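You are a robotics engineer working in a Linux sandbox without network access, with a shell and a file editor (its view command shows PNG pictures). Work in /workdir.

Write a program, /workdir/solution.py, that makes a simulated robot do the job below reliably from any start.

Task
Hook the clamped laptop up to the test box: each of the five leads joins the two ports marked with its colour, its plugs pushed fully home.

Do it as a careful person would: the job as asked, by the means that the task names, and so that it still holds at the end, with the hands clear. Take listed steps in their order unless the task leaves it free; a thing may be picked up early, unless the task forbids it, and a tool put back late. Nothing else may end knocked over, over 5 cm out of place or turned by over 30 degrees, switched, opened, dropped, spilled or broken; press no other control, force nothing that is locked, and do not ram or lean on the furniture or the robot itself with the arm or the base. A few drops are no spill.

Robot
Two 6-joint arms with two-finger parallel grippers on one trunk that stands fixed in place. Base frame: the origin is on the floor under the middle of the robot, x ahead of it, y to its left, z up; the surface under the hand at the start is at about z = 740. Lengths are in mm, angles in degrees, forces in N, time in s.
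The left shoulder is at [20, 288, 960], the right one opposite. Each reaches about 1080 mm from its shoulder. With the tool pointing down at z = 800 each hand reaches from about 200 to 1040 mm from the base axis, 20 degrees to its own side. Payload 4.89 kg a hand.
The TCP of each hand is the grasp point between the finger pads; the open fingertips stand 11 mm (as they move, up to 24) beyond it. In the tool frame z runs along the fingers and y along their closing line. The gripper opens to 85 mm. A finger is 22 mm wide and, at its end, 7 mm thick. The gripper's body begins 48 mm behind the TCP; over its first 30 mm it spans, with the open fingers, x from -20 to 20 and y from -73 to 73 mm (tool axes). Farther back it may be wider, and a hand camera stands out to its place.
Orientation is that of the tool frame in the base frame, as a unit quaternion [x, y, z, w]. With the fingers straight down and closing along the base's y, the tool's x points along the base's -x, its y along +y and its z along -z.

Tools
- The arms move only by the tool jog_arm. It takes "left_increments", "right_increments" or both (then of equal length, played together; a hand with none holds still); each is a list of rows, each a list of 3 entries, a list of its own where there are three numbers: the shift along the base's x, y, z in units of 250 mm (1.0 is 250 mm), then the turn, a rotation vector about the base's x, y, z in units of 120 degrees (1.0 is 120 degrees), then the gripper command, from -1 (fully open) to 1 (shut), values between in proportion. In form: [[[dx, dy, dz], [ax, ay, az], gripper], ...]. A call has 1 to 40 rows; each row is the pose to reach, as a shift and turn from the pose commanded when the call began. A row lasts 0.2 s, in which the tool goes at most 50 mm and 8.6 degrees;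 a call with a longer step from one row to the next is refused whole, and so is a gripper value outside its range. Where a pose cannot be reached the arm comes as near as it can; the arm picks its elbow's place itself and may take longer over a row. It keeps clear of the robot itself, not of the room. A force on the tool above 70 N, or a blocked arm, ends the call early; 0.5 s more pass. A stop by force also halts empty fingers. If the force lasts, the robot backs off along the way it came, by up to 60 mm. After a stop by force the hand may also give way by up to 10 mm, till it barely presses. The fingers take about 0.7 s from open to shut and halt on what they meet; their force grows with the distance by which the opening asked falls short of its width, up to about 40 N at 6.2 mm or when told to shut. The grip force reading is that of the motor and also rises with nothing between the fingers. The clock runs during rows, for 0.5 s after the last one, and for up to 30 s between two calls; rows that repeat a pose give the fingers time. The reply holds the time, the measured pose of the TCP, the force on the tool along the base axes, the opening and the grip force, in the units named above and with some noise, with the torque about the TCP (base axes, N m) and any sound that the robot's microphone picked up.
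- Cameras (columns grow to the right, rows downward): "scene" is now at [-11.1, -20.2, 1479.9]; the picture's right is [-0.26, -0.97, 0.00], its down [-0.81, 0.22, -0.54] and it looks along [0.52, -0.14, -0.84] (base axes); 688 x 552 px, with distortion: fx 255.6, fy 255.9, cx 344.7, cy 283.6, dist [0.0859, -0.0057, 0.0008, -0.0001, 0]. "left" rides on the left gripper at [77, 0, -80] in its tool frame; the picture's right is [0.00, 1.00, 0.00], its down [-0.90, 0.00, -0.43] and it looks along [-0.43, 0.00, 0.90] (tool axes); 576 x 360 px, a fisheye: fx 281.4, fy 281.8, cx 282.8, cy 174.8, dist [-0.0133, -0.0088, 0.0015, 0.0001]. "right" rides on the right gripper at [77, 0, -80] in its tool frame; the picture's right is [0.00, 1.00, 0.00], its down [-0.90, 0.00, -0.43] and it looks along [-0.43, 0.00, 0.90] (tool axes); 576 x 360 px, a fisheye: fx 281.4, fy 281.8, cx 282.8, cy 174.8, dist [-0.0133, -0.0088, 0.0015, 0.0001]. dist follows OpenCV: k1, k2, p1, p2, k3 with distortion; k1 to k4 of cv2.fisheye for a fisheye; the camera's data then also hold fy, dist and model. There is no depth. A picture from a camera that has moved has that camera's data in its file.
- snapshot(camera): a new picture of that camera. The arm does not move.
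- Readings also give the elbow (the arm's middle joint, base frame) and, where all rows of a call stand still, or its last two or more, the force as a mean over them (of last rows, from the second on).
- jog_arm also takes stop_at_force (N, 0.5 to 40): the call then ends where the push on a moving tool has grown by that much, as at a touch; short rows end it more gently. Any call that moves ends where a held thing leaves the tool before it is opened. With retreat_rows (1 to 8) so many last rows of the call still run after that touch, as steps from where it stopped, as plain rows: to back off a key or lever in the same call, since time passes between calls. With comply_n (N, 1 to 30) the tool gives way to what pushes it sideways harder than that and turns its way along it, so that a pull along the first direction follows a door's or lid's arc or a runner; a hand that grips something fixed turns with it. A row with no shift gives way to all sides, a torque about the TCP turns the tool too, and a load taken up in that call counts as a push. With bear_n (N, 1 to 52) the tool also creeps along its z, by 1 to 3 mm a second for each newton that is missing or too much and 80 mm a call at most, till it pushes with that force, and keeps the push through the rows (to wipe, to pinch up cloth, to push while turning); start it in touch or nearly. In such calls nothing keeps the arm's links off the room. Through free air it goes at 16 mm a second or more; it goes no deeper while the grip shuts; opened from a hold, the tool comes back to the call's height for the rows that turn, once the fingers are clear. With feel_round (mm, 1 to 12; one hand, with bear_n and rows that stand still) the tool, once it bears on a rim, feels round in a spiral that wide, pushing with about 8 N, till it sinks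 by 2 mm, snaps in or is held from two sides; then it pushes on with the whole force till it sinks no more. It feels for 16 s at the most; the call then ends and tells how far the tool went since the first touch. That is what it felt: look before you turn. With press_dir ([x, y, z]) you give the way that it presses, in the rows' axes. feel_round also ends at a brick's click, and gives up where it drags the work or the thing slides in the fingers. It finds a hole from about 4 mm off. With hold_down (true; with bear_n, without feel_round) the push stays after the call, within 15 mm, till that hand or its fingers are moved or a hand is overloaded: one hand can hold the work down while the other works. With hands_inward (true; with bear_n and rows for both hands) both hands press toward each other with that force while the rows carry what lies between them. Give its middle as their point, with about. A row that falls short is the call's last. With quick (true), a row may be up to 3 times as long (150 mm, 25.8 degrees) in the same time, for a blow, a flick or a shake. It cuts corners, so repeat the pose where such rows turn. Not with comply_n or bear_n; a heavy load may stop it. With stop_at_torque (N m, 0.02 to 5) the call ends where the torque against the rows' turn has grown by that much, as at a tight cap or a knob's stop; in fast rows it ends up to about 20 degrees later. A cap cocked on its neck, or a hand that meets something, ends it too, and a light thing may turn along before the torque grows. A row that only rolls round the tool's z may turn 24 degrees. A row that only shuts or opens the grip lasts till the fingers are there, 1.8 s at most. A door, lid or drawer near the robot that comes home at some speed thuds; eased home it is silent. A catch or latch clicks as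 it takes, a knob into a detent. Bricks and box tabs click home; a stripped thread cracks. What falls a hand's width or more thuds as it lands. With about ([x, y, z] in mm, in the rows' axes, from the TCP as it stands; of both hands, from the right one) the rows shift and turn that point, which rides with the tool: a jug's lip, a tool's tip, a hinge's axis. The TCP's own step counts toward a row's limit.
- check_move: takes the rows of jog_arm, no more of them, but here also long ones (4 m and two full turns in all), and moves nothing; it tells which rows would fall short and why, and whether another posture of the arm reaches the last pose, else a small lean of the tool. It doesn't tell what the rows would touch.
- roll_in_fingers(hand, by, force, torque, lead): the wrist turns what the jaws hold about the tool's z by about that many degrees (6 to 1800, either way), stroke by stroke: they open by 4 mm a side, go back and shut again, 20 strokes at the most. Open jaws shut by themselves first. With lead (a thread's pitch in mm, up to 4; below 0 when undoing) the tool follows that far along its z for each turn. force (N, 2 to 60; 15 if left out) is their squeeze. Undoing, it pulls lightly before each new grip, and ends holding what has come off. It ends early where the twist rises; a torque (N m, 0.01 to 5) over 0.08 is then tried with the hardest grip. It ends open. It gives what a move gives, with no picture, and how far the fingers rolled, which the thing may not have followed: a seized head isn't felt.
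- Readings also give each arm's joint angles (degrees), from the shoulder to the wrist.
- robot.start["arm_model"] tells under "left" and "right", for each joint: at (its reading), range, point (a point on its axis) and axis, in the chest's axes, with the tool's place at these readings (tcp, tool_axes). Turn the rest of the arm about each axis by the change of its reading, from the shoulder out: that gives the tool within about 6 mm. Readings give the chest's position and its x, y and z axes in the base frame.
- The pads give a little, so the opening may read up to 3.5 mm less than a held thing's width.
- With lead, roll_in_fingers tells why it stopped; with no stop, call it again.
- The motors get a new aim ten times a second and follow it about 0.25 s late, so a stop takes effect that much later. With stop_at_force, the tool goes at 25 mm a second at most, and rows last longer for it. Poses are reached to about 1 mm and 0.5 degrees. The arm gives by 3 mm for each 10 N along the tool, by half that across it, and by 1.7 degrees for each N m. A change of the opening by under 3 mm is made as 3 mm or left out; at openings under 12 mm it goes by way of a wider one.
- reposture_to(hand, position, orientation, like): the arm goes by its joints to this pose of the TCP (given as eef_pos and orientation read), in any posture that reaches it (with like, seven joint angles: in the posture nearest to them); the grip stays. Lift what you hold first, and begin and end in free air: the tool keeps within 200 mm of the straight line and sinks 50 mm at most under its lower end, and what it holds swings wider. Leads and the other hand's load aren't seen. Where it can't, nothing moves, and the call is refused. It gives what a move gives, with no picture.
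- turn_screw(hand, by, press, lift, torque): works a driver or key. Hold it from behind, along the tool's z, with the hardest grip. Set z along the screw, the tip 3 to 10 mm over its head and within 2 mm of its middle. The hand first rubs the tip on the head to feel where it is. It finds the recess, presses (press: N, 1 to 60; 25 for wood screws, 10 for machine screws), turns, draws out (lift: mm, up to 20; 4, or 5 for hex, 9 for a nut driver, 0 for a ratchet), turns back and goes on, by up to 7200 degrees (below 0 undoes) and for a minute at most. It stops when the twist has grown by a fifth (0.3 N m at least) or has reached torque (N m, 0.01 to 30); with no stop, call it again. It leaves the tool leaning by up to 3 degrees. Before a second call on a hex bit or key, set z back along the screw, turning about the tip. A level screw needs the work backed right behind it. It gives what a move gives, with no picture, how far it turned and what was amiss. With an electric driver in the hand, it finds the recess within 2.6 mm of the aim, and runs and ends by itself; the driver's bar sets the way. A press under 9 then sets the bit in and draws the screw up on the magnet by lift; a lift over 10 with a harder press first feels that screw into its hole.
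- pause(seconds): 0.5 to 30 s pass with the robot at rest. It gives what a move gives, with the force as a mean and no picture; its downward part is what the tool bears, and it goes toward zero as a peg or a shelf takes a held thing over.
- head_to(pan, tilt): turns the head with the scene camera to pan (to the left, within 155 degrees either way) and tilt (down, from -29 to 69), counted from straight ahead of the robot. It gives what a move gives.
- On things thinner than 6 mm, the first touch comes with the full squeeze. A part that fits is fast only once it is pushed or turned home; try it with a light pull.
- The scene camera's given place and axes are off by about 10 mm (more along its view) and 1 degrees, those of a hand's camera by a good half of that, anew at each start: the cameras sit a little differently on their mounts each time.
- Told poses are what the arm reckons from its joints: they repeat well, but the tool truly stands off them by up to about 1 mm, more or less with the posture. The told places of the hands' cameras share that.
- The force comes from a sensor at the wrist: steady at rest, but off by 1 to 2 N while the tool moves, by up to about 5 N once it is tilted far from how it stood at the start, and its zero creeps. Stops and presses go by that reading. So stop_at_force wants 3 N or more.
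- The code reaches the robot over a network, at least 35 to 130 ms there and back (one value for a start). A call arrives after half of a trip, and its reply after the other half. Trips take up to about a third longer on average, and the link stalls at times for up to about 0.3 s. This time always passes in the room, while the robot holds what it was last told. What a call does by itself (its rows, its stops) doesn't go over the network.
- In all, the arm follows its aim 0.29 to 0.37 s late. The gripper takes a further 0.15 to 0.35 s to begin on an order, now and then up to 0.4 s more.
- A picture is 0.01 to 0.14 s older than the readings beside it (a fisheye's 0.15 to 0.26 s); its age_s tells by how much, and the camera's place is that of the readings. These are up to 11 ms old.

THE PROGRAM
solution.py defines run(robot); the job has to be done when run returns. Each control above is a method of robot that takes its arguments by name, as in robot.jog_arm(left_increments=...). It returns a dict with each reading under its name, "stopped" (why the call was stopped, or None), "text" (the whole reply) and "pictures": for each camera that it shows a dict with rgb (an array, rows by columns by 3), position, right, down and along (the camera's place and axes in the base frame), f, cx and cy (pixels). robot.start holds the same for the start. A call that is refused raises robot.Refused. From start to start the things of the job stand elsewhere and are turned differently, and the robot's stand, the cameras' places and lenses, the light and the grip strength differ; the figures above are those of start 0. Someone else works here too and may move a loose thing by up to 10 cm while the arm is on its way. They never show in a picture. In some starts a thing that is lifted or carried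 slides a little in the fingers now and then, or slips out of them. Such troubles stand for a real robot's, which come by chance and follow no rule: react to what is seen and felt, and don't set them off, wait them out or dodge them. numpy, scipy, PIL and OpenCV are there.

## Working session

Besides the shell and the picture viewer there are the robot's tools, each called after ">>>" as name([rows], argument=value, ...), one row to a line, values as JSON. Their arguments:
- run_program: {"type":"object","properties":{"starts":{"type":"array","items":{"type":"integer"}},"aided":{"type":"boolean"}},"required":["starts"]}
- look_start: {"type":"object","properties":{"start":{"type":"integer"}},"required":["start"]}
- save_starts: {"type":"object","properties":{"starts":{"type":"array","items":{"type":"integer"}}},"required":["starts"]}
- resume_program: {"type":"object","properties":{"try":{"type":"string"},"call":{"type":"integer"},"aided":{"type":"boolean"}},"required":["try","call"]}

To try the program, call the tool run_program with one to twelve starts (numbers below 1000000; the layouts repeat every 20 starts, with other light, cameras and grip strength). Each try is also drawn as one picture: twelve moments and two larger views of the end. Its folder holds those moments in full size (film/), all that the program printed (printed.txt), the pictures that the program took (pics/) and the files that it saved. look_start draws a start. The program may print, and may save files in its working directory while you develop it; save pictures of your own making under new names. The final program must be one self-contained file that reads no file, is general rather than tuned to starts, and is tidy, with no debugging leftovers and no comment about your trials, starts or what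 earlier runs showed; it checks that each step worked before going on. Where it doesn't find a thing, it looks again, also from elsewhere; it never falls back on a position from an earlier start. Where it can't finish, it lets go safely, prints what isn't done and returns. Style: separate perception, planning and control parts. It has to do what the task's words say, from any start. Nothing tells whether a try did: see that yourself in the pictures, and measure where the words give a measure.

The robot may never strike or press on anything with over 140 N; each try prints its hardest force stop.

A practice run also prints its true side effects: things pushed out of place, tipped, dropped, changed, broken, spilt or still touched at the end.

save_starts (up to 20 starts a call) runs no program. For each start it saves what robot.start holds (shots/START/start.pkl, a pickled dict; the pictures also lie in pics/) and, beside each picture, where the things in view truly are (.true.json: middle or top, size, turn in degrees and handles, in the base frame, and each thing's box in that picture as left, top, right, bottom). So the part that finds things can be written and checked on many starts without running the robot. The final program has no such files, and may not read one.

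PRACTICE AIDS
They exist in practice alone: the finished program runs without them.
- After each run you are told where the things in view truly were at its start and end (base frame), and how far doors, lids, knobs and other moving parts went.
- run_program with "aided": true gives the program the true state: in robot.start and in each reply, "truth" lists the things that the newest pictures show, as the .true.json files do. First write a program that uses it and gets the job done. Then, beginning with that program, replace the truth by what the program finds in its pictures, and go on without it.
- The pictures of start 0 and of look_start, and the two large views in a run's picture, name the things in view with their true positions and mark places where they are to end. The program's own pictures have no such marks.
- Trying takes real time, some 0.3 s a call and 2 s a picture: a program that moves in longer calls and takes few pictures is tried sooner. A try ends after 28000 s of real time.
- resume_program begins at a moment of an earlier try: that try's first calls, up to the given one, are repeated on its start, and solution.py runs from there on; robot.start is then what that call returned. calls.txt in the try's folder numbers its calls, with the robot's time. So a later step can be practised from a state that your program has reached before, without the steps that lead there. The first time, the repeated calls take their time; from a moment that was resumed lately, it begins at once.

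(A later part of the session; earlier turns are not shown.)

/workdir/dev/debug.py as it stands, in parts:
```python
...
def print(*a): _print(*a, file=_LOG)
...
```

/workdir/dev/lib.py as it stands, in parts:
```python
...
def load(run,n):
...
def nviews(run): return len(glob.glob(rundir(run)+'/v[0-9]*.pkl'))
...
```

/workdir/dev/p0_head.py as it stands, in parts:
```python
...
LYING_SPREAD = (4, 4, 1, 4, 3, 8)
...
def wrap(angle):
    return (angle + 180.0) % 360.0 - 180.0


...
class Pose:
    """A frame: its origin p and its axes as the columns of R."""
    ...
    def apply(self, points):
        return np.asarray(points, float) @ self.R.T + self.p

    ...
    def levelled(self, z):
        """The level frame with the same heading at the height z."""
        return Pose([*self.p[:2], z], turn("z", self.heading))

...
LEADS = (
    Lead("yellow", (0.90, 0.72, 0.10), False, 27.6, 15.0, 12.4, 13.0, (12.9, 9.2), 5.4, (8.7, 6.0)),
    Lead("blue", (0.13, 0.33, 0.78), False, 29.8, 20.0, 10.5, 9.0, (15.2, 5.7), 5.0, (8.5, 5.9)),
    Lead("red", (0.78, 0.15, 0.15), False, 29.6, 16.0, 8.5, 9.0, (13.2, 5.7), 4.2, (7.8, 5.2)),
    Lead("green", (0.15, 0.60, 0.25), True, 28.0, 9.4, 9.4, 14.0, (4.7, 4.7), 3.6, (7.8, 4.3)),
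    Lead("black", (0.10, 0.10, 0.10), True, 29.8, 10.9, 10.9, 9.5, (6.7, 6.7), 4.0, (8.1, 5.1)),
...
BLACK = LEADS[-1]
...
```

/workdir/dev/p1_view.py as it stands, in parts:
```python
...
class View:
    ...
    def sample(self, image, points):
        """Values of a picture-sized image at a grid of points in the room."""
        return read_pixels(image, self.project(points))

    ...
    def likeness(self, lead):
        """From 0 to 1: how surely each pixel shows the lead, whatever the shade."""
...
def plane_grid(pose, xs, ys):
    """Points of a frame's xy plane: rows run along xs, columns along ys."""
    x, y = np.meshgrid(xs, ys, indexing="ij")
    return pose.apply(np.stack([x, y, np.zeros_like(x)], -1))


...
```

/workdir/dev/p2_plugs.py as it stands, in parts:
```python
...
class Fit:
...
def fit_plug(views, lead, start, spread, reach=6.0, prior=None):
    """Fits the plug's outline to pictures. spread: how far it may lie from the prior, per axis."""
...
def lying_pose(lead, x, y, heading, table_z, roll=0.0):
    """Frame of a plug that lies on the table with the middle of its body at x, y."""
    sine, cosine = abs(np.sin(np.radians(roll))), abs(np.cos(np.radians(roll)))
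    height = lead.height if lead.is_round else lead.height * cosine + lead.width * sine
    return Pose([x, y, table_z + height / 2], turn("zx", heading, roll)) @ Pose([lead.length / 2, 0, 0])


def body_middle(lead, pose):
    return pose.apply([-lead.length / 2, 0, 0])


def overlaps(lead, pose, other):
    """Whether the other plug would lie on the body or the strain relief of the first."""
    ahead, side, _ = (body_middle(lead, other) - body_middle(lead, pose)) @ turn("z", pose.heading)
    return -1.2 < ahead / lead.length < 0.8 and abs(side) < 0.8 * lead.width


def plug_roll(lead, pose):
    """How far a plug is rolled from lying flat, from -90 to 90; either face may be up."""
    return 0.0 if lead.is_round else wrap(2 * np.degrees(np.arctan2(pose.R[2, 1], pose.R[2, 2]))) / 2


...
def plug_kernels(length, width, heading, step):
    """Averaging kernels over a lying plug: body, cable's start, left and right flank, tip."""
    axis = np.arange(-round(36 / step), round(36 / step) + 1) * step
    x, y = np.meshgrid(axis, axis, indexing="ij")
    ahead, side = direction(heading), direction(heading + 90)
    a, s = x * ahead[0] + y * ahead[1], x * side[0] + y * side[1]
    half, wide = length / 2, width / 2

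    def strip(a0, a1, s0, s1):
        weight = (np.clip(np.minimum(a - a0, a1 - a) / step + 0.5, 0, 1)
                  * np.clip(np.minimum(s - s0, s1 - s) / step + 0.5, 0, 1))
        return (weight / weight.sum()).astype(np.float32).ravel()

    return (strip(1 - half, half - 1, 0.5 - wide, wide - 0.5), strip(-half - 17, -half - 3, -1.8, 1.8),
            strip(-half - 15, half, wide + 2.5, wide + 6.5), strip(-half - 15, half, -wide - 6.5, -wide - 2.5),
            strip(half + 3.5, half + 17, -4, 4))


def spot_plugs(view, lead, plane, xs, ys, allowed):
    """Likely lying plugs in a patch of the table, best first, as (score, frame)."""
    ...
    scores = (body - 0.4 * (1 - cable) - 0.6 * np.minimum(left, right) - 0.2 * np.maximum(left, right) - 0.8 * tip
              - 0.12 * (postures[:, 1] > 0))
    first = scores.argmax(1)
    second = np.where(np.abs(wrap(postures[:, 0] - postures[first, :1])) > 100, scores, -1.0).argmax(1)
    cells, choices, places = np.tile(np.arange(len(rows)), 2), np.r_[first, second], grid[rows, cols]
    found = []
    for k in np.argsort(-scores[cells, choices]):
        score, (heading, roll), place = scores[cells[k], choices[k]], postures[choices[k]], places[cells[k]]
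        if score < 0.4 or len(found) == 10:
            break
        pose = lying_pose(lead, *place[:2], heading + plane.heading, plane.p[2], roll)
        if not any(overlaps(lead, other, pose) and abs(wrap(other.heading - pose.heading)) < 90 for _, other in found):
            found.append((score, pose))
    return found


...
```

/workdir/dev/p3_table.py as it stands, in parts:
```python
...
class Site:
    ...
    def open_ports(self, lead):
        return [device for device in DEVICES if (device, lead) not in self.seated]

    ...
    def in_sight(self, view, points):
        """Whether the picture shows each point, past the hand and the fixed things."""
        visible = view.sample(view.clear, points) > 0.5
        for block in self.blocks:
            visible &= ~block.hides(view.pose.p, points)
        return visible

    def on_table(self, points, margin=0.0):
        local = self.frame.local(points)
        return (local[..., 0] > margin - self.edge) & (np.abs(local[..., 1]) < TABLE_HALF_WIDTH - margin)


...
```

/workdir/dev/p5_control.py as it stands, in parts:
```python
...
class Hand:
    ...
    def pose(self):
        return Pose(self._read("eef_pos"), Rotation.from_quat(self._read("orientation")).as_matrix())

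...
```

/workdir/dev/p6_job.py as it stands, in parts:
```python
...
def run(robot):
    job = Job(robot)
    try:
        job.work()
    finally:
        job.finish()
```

View /workdir/tmp/a.png

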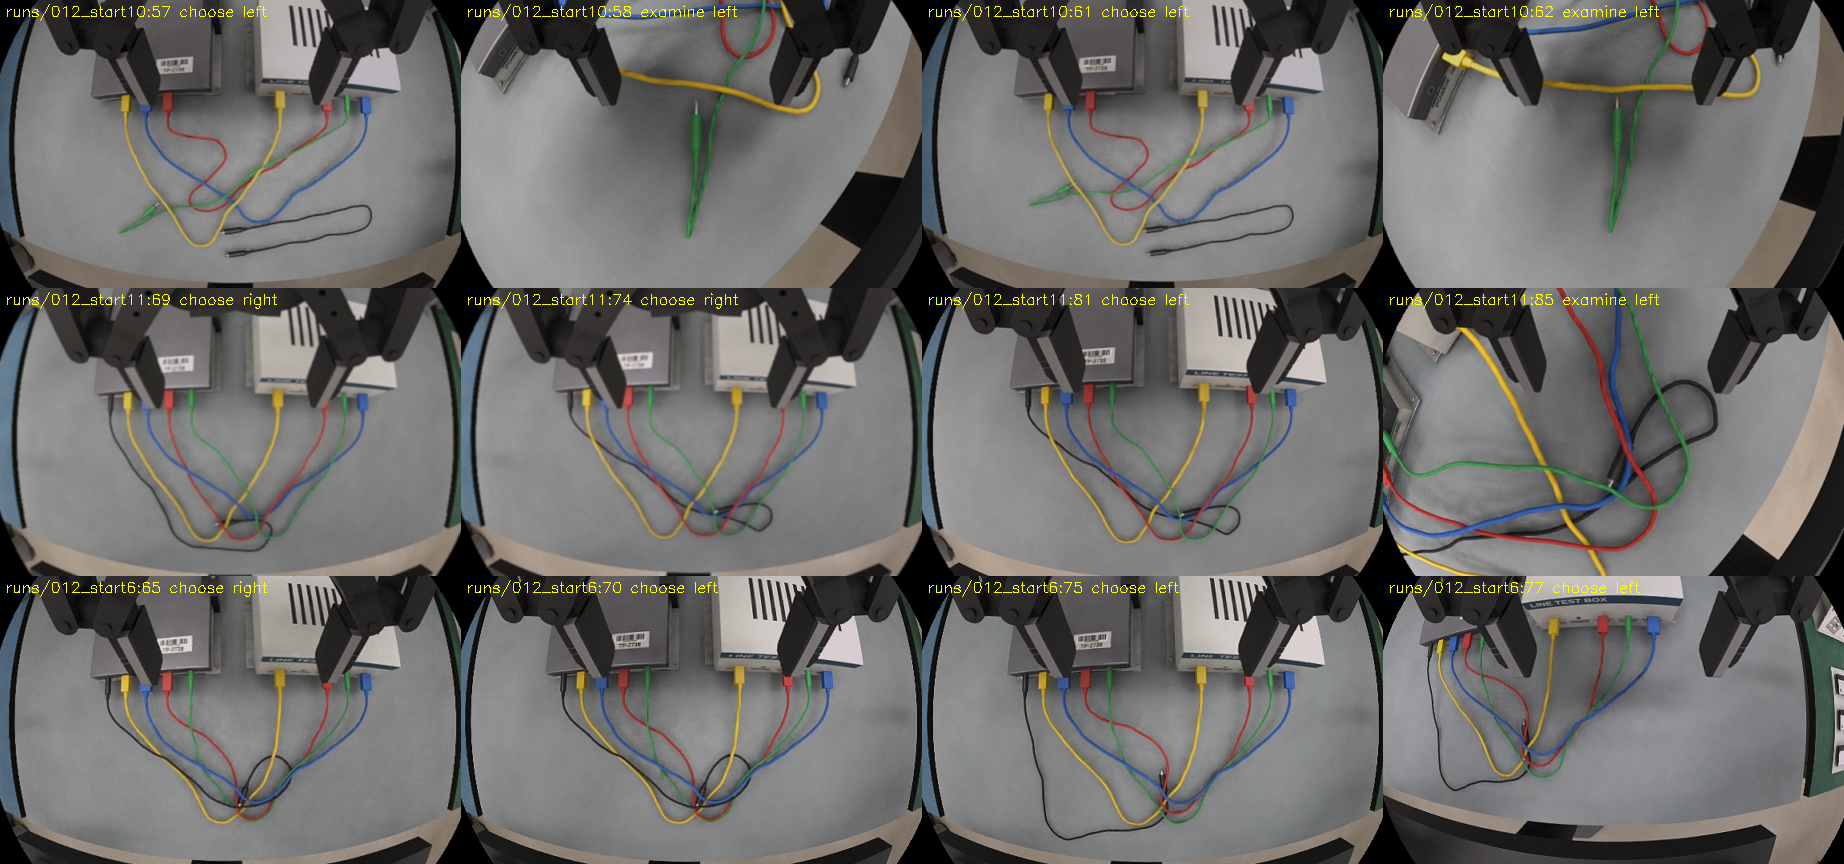

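```bash
cd /workdir; cat > tmp/rev.py <<'E'
import sys,re; sys.path.insert(0,'/workdir/dev')
from lib import *
for n in (76,77):
    v=load('runs/012_start7',n); lead=LN['red']; span=np.arange(-130.,130,2); site=v.site
    for s,p in spot_plugs(v,lead,Pose([469,-10,v.site.table_z]),span,span,lambda g:site.in_sight(v,g)):
        f=fit_plug([v],lead,p,LYING_SPREAD,reach=4.0); print(n,round(s,2),body_middle(lead,p),round(p.heading),round(plug_roll(lead,p)),round(f.support,2))
    p=lying_pose(lead,459,-23,-152,site.table_z); f=fit_plug([v],lead,p,LYING_SPREAD,reach=4.0); print('true',body_middle(lead,f.pose),f.pose.heading,f.support)
    c=body_middle(lead,f.pose); g=plane_grid(Pose([c[0],c[1],site.table_z+.65*lead.height]),np.arange(-36,37,2.),np.arange(-36,37,2.))
    like=v.sample(v.likeness(lead),g); K=plug_kernels(lead.length,lead.width,round(f.pose.heading),2.0); print([round(float(like.ravel()@k),2) for k in K])
E
python tmp/rev.py
```

```text
76 0.68 [461.   -18.   744.13] 42 0 0.48
76 0.68 [429.    42.   747.88] -144 -90 0.29
76 0.68 [431.   -32.   747.88] -66 -90 0.18
76 0.67 [419.    20.   747.88] 96 -90 0.11
76 0.66 [447.   -30.   744.13] -144 0 0.49
76 0.65 [477.    76.   747.88] 30 -90 0.19
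76 0.64 [425.   -20.   747.88] 120 -90 0.19
76 0.6 [503.     6.   747.88] -126 -90 0.19
76 0.6 [515.    22.   747.88] 54 -90 0.31
76 0.59 [449.   -54.   747.88] -48 -90 0.18
true [457.49 -22.7  744.16] -150.63111109503902 0.8292682926829268
[0.96, 0.52, 0.01, 0.01, 0.61]
77 0.76 [473.   -18.   744.13] 18 0 0.22
77 0.64 [449.   -30.   744.13] -150 0 0.5
77 0.57 [429.   -26.   747.88] -72 -90 0.18
77 0.57 [423.   -10.   747.88] 114 -90 0.21
77 0.56 [ 519.   -112.    747.88] 120 -90 0.19
77 0.55 [455.   -58.   747.88] 150 -90 0.14
77 0.54 [455.   -58.   747.88] -48 -90 0.12
77 0.49 [481.   -74.   747.88] -30 -90 0.13
77 0.49 [503.     4.   747.88] -126 -90 0.21
77 0.47 [485.   -78.   747.88] 132 -90 0.19
true [458.1  -23.43 744.08] -151.61673295010297 0.8505747126436781
[0.99, 0.85, 0.0, 0.0, 0.48]
```

```bash
cd /workdir; python - <<'E'
p='dev/p2_plugs.py'; s=open(p).read()
s=s.replace("strip(half + 3.5, half + 17, -4, 4))","strip(half + 3, half + 12, -4, 4))")
s=s.replace('''        if score < 0.4 or len(found) == 10:
            break
        pose = lying_pose(lead, *place[:2], heading + plane.heading, plane.p[2], roll)
        if not any(overlaps(lead, other, pose) and abs(wrap(other.heading - pose.heading)) < 90 for _, other in found):
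            found.append((score, pose))
    return found
''','''        if score < 0.45 or len(found) == 16:
            break
        if all(np.linalg.norm(place - other) > 9.0 or abs(wrap(heading - way)) > 90 for _, other, way, _ in found):
            found.append((score, place, heading, roll))
    return [(score, lying_pose(lead, *place[:2], heading + plane.heading, plane.p[2], roll))
            for score, place, heading, roll in found]
''')
open(p,'w').write(s)
E
export OMP_NUM_THREADS=1 OPENBLAS_NUM_THREADS=1; time python tmp/det.py 'runs/012_*'
```

```text
plugs 899 found 858 cpu/view 1.19
true [  2   5   4  14  72 762] false [172 107  65  22  28   8]
10:31yel[(0.62,1)] 10:36yel[(0.49,1)] 10:54gre[(0.59,0)] 10:57gre[(0.79,0)] 10:59gre[(0.91,0)] 10:61gre[(0.94,0)] 10:64gre[(0.91,0)] 10:66gre[(0.94,0)] 11:33bla[(0.73,1),(0.68,0)] 11:62bla[(0.79,1),(0.61,0)] 11:64bla[(0.93,1),(0.59,0)] 11:69bla[(0.61,0)] 11:70bla[] 11:74bla[(0.67,0)] 11:76bla[(0.67,0)] 11:77bla[(0.79,0)] 11:79bla[(0.67,0)] 11:81bla[(0.7,0)] 11:82bla[(0.75,0)] 11:84bla[(0.65,0)] 4:21blu[] 4:22blu[(0.57,0)] 6:65bla[(0.61,0)] 6:66bla[(0.52,0)] 6:67bla[(0.58,0)] 6:68bla[(0.64,0)] 6:70bla[(0.61,0)] 6:71bla[(0.49,0)] 6:72bla[(0.53,0)] 6:73bla[(0.59,0)] 6:76bla[(0.55,0)] 7:26gre[(0.97,1),(0.74,0)] 7:45gre[(0.98,1),(0.82,0)] 7:76red[(0.58,0)] 7:80red[(0.67,0)] 7:84red[(0.66,0)] 7:88red[(0.62,0)] 7:92red[(0.64,0)] 8:21bla[(0.76,1),(0.74,0)] 9:21gre[(0.97,0),(0.91,0)]
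real	1m53.418s
user	3m35.386s
sys	0m6.321s
```

```bash
cd /workdir; cat > tmp/feat.py <<'E'
import sys,re,time; sys.path.insert(0,'/workdir/dev')
from lib import *
from multiprocessing import Pool
def one(run):
    out=[]
    for n in range(15,nviews(run)):
        d=pickle.load(open(f'{run}/v{n:03d}.pkl','rb'))
        if d['tag'] not in ('choose','examine') or not d['truth']: continue
        v=load(run,n); site=v.site
        xs, ys, plane = np.arange(-420.0, 150.0, 2.0), np.arange(-560.0, 560.0, 2.0), site.frame
        if d['tag']=='examine':
            a=v.pose.R[:,2]; c=v.pose.p+a*(site.table_z-v.pose.p[2])/a[2]; plane=Pose(c); xs=ys=np.arange(-130.,130,2)
        for lead in LEADS:
            if not site.open_ports(lead): continue
            T=[x for x in d['truth'] if lead.name in x['name'] and 'plug' in x['name'] and x['centre'][2]<770]
            for s,p in spot_plugs(v,lead,plane,xs,ys,lambda g:site.in_sight(v,g)&site.on_table(g,4.0 if lead is BLACK else -20.)):
                f=fit_plug([v],lead,p,LYING_SPREAD,reach=4.0); q=f.pose
                e=min([(np.linalg.norm(q.apply([(lead.tip_length-lead.length-10)/2,0,0])[:2]-x['centre'][:2]),abs(wrap(q.heading-x['yaw']-90))) for x in T] or [(99,99)])
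                w=lead.height if abs(plug_roll(lead,q))>45 else lead.width; L=q.levelled(q.p[2]+.2*lead.height)
                body=plane_grid(L,np.linspace(2-lead.length,-2,12),np.linspace(1.5-w/2,w/2-1.5,5))
                tip=plane_grid(q.levelled(q.p[2]),np.linspace(3,lead.tip_length-1,6),np.linspace(-1.2,1.2,3))
                rel=plane_grid(q.levelled(q.p[2]),np.linspace(-lead.length-12,-lead.length-2,6),np.linspace(-1.2,1.2,3))
                oth=np.max([v.likeness(o) for o in LEADS if o is not lead and o is not BLACK],0)
                out.append((run[5:],n,d['tag'],lead.name,*e,s,f.support,v.sample(v.likeness(lead),body).mean(),v.sample(oth,body).mean(),v.sample(v.likeness(lead),tip).mean(),v.sample(oth,tip).mean(),v.sample(v.likeness(lead),rel).mean(),abs(plug_roll(lead,p))>45,v.sample(v.grey,tip).max()))
    return out
if __name__=='__main__':
    runs=sorted(sum((glob.glob(a) for a in sys.argv[1:]),[]))
    pickle.dump(sum(Pool(2).map(one,runs),[]),open('tmp/feat.pkl','wb'))
E
export OMP_NUM_THREADS=1 OPENBLAS_NUM_THREADS=1; time python tmp/feat.py 'runs/012_*' 'runs/011_*'; cat > tmp/feat2.py <<'E'
import pickle,numpy as np
np.set_printoptions(precision=2,suppress=True,linewidth=180)
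A=pickle.load(open('tmp/feat.pkl','rb'))
X=np.array([a[6:] for a in A],float); e=np.array([a[4:6] for a in A]); blk=np.array([a[3]=='black' for a in A])
good=(e[:,0]<4.5)&(e[:,1]<12); bad=(e[:,0]>8)|(e[:,1]>25)
names='score support own othbody owntip othtip rel rolled bright'.split()
def auc(s,m):
    t,f=s[good&m],s[bad&m]; ths=np.sort(t)
    return ' '.join(f'miss{k}:{(f>ths[k]).sum()}' for k in (3,10,25,60))
for m,nm in ((~blk,'col'),(blk,'blk')):
    print(nm,(good&m).sum(),(bad&m).sum())
    for w in (0,.3,.5,.7,1): print(' w',w,auc((1-w)*X[:,0]+w*X[:,1],m))
    k=m&(good|bad); Z=np.c_[X[k],np.ones(k.sum())]; y=good[k]*1.; b=np.zeros(Z.shape[1])
    for _ in range(30):
        p=1/(1+np.exp(-Z@b)); b+=np.linalg.solve(Z.T@(Z*(p*(1-p))[:,None])+.05*np.eye(len(b)),Z.T@(y-p)-.05*b)
    print(dict(zip(names,b.round(1).tolist())),auc(np.c_[X,np.ones(len(X))]@b,m))
E
python tmp/feat2.py
```

```text
col 1171 6963
 w 0 miss3:5926 miss10:4335 miss25:1285 miss60:87
 w 0.3 miss3:3593 miss10:2082 miss25:67 miss60:33
 w 0.5 miss3:2925 miss10:796 miss25:45 miss60:29
 w 0.7 miss3:2258 miss10:389 miss25:119 miss60:42
 w 1 miss3:2512 miss10:920 miss25:494 miss60:263
{'score': 13.0, 'support': 7.7, 'own': 6.7, 'othbody': 13.5, 'owntip': 0.5, 'othtip': -1.1, 'rel': -0.2, 'rolled': -3.0, 'bright': 4.1} miss3:996 miss10:72 miss25:34 miss60:27
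blk 429 2074
 w 0 miss3:1921 miss10:1515 miss25:785 miss60:94
 w 0.3 miss3:1212 miss10:544 miss25:324 miss60:8
 w 0.5 miss3:1050 miss10:445 miss25:69 miss60:7
 w 0.7 miss3:1069 miss10:551 miss25:58 miss60:6
 w 1 miss3:863 miss10:483 miss25:90 miss60:8
{'score': 4.6, 'support': 17.1, 'own': 3.9, 'othbody': 11.7, 'owntip': 1.4, 'othtip': -1.3, 'rel': 0.4, 'rolled': 0.0, 'bright': 4.9} miss3:406 miss10:58 miss25:2 miss60:0
real	3m43.980s
user	7m8.900s
sys	0m6.557s
```

```bash
cd /workdir; cat >> tmp/feat2.py <<'E'
print('bright true',np.percentile(X[good,8],[5,25,50,75,95]),'false',np.percentile(X[bad,8],[5,25,50,75,95]))
for ws,wo,wb,wr in ((.5,0,0,0),(.5,.3,0,0),(.5,.3,.15,0),(.5,.3,.25,.06),(.6,.3,.2,.06),(.6,.2,.2,.06),(.6,.4,.2,.06),(.55,.3,.3,.06)):
    s=(1-ws)*X[:,0]+ws*X[:,1]+wo*X[:,3]+wb*(np.clip(X[:,8],.5,1.4)-1.2)-wr*X[:,7]
    print(ws,wo,wb,wr,'col',auc(s,~blk),'| blk',auc(s,blk),'|',np.sort(s[good])[[3,10,25,60]],[(s[bad]>t).sum() for t in (.45,.5,.55,.6,.65)])
s=.4*X[:,0]+.6*X[:,1]+.3*X[:,3]+.2*(np.clip(X[:,8],.5,1.4)-1.2)-.06*X[:,7]
print([ (A[i][0][:3]+A[i][0][9:],A[i][1],A[i][3][:3],round(s[i],2),int(e[i,0]),int(e[i,1])) for i in np.nonzero(bad&(s>.62))[0]].__repr__().replace('np.float64','').replace(' ','').replace("'",''))
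E
python tmp/feat2.py | tail -10
```

```text
bright true [0.73 1.14 1.33 1.56 1.85] false [0.68 0.87 0.97 1.05 1.16]
0.5 0 0 0 col miss3:2925 miss10:796 miss25:45 miss60:29 | blk miss3:1050 miss10:445 miss25:69 miss60:7 | [0.44 0.53 0.62 0.69] [np.int64(4590), np.int64(3390), np.int64(2117), np.int64(789), np.int64(226)]
0.5 0.3 0 0 col miss3:1508 miss10:212 miss25:39 miss60:28 | blk miss3:502 miss10:202 miss25:67 miss60:2 | [0.55 0.61 0.67 0.73] [np.int64(5209), np.int64(4003), np.int64(2607), np.int64(1100), np.int64(386)]
0.5 0.3 0.15 0 col miss3:1335 miss10:93 miss25:39 miss60:29 | blk miss3:470 miss10:141 miss25:27 miss60:0 | [0.52 0.59 0.65 0.7 ] [np.int64(4297), np.int64(2934), np.int64(1471), np.int64(536), np.int64(179)]
0.5 0.3 0.25 0.06 col miss3:1316 miss10:85 miss25:54 miss60:30 | blk miss3:627 miss10:120 miss25:22 miss60:0 | [0.48 0.54 0.62 0.68] [np.int64(3525), np.int64(2196), np.int64(957), np.int64(327), np.int64(116)]
0.6 0.3 0.2 0.06 col miss3:1167 miss10:107 miss25:55 miss60:32 | blk miss3:417 miss10:102 miss25:24 miss60:0 | [0.5  0.58 0.62 0.69] [np.int64(3311), np.int64(2156), np.int64(1090), np.int64(377), np.int64(132)]
0.6 0.2 0.2 0.06 col miss3:1117 miss10:118 miss25:52 miss60:30 | blk miss3:630 miss10:157 miss25:19 miss60:0 | [0.46 0.55 0.62 0.69] [np.int64(3087), np.int64(1992), np.int64(960), np.int64(322), np.int64(108)]
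0.6 0.4 0.2 0.06 col miss3:1009 miss10:118 miss25:59 miss60:33 | blk miss3:316 miss10:92 miss25:25 miss60:0 | [0.51 0.6  0.63 0.7 ] [np.int64(3451), np.int64(2366), np.int64(1232), np.int64(490), np.int64(184)]
0.55 0.3 0.3 0.06 col miss3:1300 miss10:170 miss25:64 miss60:31 | blk miss3:717 miss10:103 miss25:16 miss60:0 | [0.46 0.54 0.59 0.66] [np.int64(2901), np.int64(1737), np.int64(745), np.int64(256), np.int64(104)]
[(0110,16,bla,(0.63),9,168),(0110,23,bla,(0.62),8,3),(0110,23,bla,(0.62),11,168),(0110,26,gre,(0.64),8,2),(0110,26,bla,(0.62),7,170),(0110,28,bla,(0.62),8,3),(0110,36,yel,(0.63),4,178),(0110,36,gre,(0.64),103,177),(0110,40,bla,(0.62),8,3),(0110,40,bla,(0.62),11,169),(0110,43,bla,(0.65),9,169),(0110,43,bla,(0.64),8,168),(0110,53,bla,(0.62),8,3),(0110,53,bla,(0.65),11,169),(0111,18,yel,(0.73),111,172),(0111,20,yel,(0.7),108,172),(0111,20,bla,(0.64),178,161),(0111,28,blu,(0.73),1,177),(0111,28,bla,(0.65),10,171),(0111,28,bla,(0.65),170,166),(0111,29,blu,(0.83),0,179),(0111,33,blu,(0.78),3,173),(0111,36,blu,(0.79),3,173),(0111,36,gre,(0.63),8,4),(0111,39,blu,(0.78),3,173),(0111,39,bla,(0.65),10,2),(0111,44,blu,(0.84),3,173),(0111,44,gre,(0.62),8,3),(0111,46,blu,(0.78),3,173),(0111,46,bla,(0.66),10,2),(0111,51,blu,(0.74),3,174),(0111,51,gre,(0.74),8,3),(0111,51,bla,(0.73),10,2),(0111,56,bla,(0.65),12,1),(0111,56,bla,(0.62),2,175),(0111,63,gre,(0.77),1,136),(0111,64,blu,(0.63),2,177),(0111,64,gre,(0.8),1,136),(0111,65,blu,(0.78),6,172),(0111,65,bla,(0.63),8,0),(0111,66,blu,(0.77),6,173),(0111,71,blu,(0.77),4,177),(0111,72,blu,(0.8),4,177),(0111,75,blu,(0.78),6,176),(01112,23,bla,(0.64),8,170),(0120,21,gre,(0.63),14,2),(0120,21,gre,(0.63),18,171),(0120,21,bla,(0.63),9,168),(0120,21,bla,(0.62),8,167),(0120,28,bla,(0.64),10,168),(0120,28,bla,(0.64),9,169),(0120,38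,bla,(0.64),9,171),(0120,43,gre,(0.64),4,179),(0120,45,bla,(0.64),8,166),(0120,50,bla,(0.62),8,5),(0120,50,bla,(0.63),10,171),(0120,55,bla,(0.66),9,168),(0121,21,gre,(0.63),11,172),(0121,36,bla,(0.69),121,7),(0121,46,bla,(0.69),158,104),(01210,57,gre,(0.78),2,178),(01210,58,gre,(0.94),0,179),(01210,59,gre,(0.91),2,179),(01210,59,gre,(0.73),78,6),(01210,60,gre,(0.83),0,179),(01210,61,gre,(0.94),1,178),(01210,61,gre,(0.65),78,3),(01210,62,gre,(0.95),0,179),(01210,64,gre,(0.92),1,178),(01210,64,gre,(0.67),80,2),(01210,65,gre,(0.88),0,178),(01210,66,gre,(0.94),1,179),(01210,66,gre,(0.7),79,5),(01210,66,gre,(0.63),9,173),(01210,67,gre,(0.87),0,178),(01211,17,yel,(0.63),3,178),(01211,23,bla,(0.62),9,177),(01211,33,gre,(0.62),8,3),(01211,33,bla,(0.72),16,1),(01211,40,gre,(0.68),8,2),(01211,40,bla,(0.63),9,169),(01211,41,bla,(0.67),8,1),(01211,45,gre,(0.67),8,2),(01211,46,bla,(0.64),8,0),(01211,47,gre,(0.73),8,0),(01211,47,bla,(0.66),9,169),(01211,62,bla,(0.69),8,0),(01211,62,bla,(0.62),8,167),(01211,74,bla,(0.63),3,174),(01211,77,bla,(0.75),0,178),(01211,78,bla,(0.63),116,56),(01211,79,bla,(0.66),22,148),(01211,79,bla,(0.62),8,41),(01211,79,bla,(0.62),111,50),(01211,81,bla,(0.67),0,173),(01211,82,bla,(0.7),0,178),(01211,82,bla,(0.63),134,129),(01211,84,bla,(0.64),111,50),(0122,48,bla,(0.65),90,154),(0122,53,bla,(0.63),16,177),(0122,53,bla,(0.63),4,173),(0122,56,bla,(0.68),101,56),(0122,56,bla,(0.66),113,119),(0122,56,bla,(0.67),104,114),(0122,58,bla,(0.63),82,175),(0123,17,bla,(0.7),72,175),(0123,17,bla,(0.69),36,4),(0123,22,bla,(0.7),71,175),(0123,22,bla,(0.67),35,3),(0123,24,bla,(0.66),10,170),(0123,24,bla,(0.67),35,3),(0123,29,bla,(0.66),35,3),(0123,29,bla,(0.63),7,170),(0123,39,bla,(0.64),13,169),(0123,39,bla,(0.62),2,171),(0123,45,bla,(0.74),72,175),(0123,47,bla,(0.62),9,7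),(0123,47,bla,(0.71),72,175),(0123,47,bla,(0.69),35,3),(0123,51,bla,(0.69),70,175),(0123,51,bla,(0.67),35,3),(0123,56,bla,(0.64),13,169),(0123,61,bla,(0.68),72,175),(0123,61,bla,(0.65),10,169),(0123,66,bla,(0.7),35,3),(0124,16,gre,(0.63),9,1),(0124,28,bla,(0.63),11,171),(0124,33,bla,(0.63),11,171),(0124,35,bla,(0.66),10,172),(0124,35,bla,(0.63),9,168),(0124,46,bla,(0.63),13,170),(0124,48,bla,(0.63),7,168),(0124,53,gre,(0.64),9,2),(0124,55,gre,(0.64),8,1),(0124,55,bla,(0.64),7,168),(0124,60,bla,(0.62),8,168),(0125,16,bla,(0.63),9,4),(0125,16,bla,(0.64),7,167),(0125,21,yel,(0.62),8,4),(0125,21,bla,(0.72),8,5),(0125,21,bla,(0.66),10,170),(0125,26,bla,(0.64),11,170),(0125,31,bla,(0.66),9,4),(0125,36,bla,(0.63),9,5),(0125,41,bla,(0.65),8,6),(0125,41,bla,(0.62),7,167),(0125,41,bla,(0.64),8,171),(0125,46,bla,(0.65),9,4),(0125,46,bla,(0.66),9,4),(0125,46,bla,(0.65),9,171),(0125,51,bla,(0.74),9,5),(0125,53,bla,(0.64),9,4),(0125,53,bla,(0.62),11,167),(0125,58,bla,(0.64),9,5),(0125,58,bla,(0.67),6,168),(0125,63,bla,(0.65),9,170),(0126,16,gre,(0.64),8,4),(0126,21,bla,(0.68),20,170),(0126,21,bla,(0.62),9,169),(0126,23,bla,(0.73),20,170),(0126,23,bla,(0.65),9,169),(0126,28,bla,(0.76),20,171),(0126,28,bla,(0.69),10,170),(0126,33,bla,(0.78),20,171),(0126,33,bla,(0.67),12,169),(0126,38,bla,(0.75),20,171),(0126,38,bla,(0.73),10,170),(0126,43,bla,(0.75),17,169),(0126,43,bla,(0.75),27,169),(0126,48,bla,(0.73),17,169),(0126,48,bla,(0.66),27,168),(0126,48,bla,(0.67),157,46),(0126,53,bla,(0.72),18,168),(0126,53,bla,(0.67),8,171),(0126,53,bla,(0.73),28,179),(0126,58,bla,(0.71),19,169),(0126,58,bla,(0.71),9,169),(0126,60,bla,(0.71),21,168),(0126,60,bla,(0.72),12,168),(0126,60,bla,(0.66),31,178),(0126,65,bla,(0.64),71,159),(0126,65,bla,(0.63),9,168),(0126,65,bla,(0.65),111,107),(0126,65,bla,(0.63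),101,108),(0126,67,bla,(0.72),95,107),(0126,67,bla,(0.65),86,109),(0126,67,bla,(0.73),105,108),(0126,68,bla,(0.66),7,167),(0126,68,bla,(0.71),96,108),(0126,68,bla,(0.67),105,104),(0126,70,bla,(0.62),9,167),(0126,70,bla,(0.64),104,107),(0126,70,bla,(0.64),113,104),(0126,70,bla,(0.62),125,103),(0126,72,bla,(0.64),118,103),(0126,72,bla,(0.66),103,108),(0126,73,bla,(0.65),12,15),(0126,73,bla,(0.65),106,103),(0126,76,bla,(0.64),38,159),(0126,78,bla,(0.66),75,135),(0127,16,bla,(0.67),8,169),(0127,21,gre,(0.63),8,173),(0127,21,bla,(0.63),7,170),(0127,26,gre,(0.76),9,2),(0127,26,bla,(0.67),10,169),(0127,27,gre,(0.62),12,5),(0127,31,red,(0.65),240,176),(0127,31,gre,(0.64),11,1),(0127,38,gre,(0.68),3,173),(0127,38,bla,(0.62),9,169),(0127,38,bla,(0.66),9,169),(0127,39,gre,(0.64),6,179),(0127,40,gre,(0.69),9,0),(0127,40,gre,(0.62),18,174),(0127,40,gre,(0.63),8,177),(0127,40,bla,(0.7),8,170),(0127,49,gre,(0.62),70,139),(0127,49,gre,(0.63),8,4),(0127,49,bla,(0.62),6,170),(0127,54,gre,(0.69),101,117),(0127,59,bla,(0.64),10,169),(0127,80,red,(0.62),3,159),(0128,41,bla,(0.62),9,169),(0128,46,gre,(0.62),14,170),(0128,46,bla,(0.67),101,22),(0129,16,bla,(0.62),9,0),(0129,16,bla,(0.7),8,171),(0129,16,bla,(0.71),97,169),(0129,16,bla,(0.72),135,18),(0129,21,gre,(1.02),1,179),(0129,21,gre,(0.95),1,179),(0129,21,bla,(0.62),9,4),(0129,21,bla,(0.68),98,168),(0129,26,bla,(0.69),8,4),(0129,26,bla,(0.66),8,171),(0129,26,bla,(0.79),97,169),(0129,26,bla,(0.76),133,18),(0129,31,gre,(0.68),3,179),(0129,31,bla,(0.66),7,171),(0129,36,gre,(0.62),4,170),(0129,36,bla,(0.65),8,172),(0129,41,gre,(0.64),9,3),(0129,41,bla,(0.69),99,169),(0129,41,bla,(0.66),136,17),(0129,46,bla,(0.8),98,169),(0129,46,bla,(0.74),136,18)]
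```

```bash
cd /workdir; grep -rh "changed by as much" runs/*/printed.txt runs/*/log.txt 2>/dev/null | cut -c1-260 | sed 's/[0-9.]\+/N/g' | sort | uniq -c | sort -rn | head -5; grep -rh "changed by as much" runs/*/printed.txt runs/*/log.txt 2>/dev/null | cut -c1-260 | head -4
```

```text
     12 stopped stopped in row N (left hand): the force on the tool changed by as much as was asked; the commanded pose now lies on the row's line, as far along as the tool got
      1 touch cmd [ N -N  N] pos [N, -N, N] rot [N N N] F [ N  -N  N] M [N, N, N] op N N ["stopped in row N (left hand): the force on the tool changed by as much as was asked; the commanded pose now lies on the row's line, 
stopped stopped in row 5 (left hand): the force on the tool changed by as much as was asked; the commanded pose now lies on the row's line, as far along as the tool got
touch cmd [ 288.5 -101.6  765.4] pos [288.5, -101.6, 765.4] rot [0. 0. 0.] F [ 0.  -1.8  1.5] M [0.26, 0.03, 0.0] op 32.3 0.3 ["stopped in row 5 (left hand): the force on the tool changed by as much as was asked; the commanded pose now lies on the row's line, 
stopped stopped in row 7 (left hand): the force on the tool changed by as much as was asked; the commanded pose now lies on the row's line, as far along as the tool got
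stopped stopped in row 8 (left hand): the force on the tool changed by as much as was asked; the commanded pose now lies on the row's line, as far along as the tool got
```

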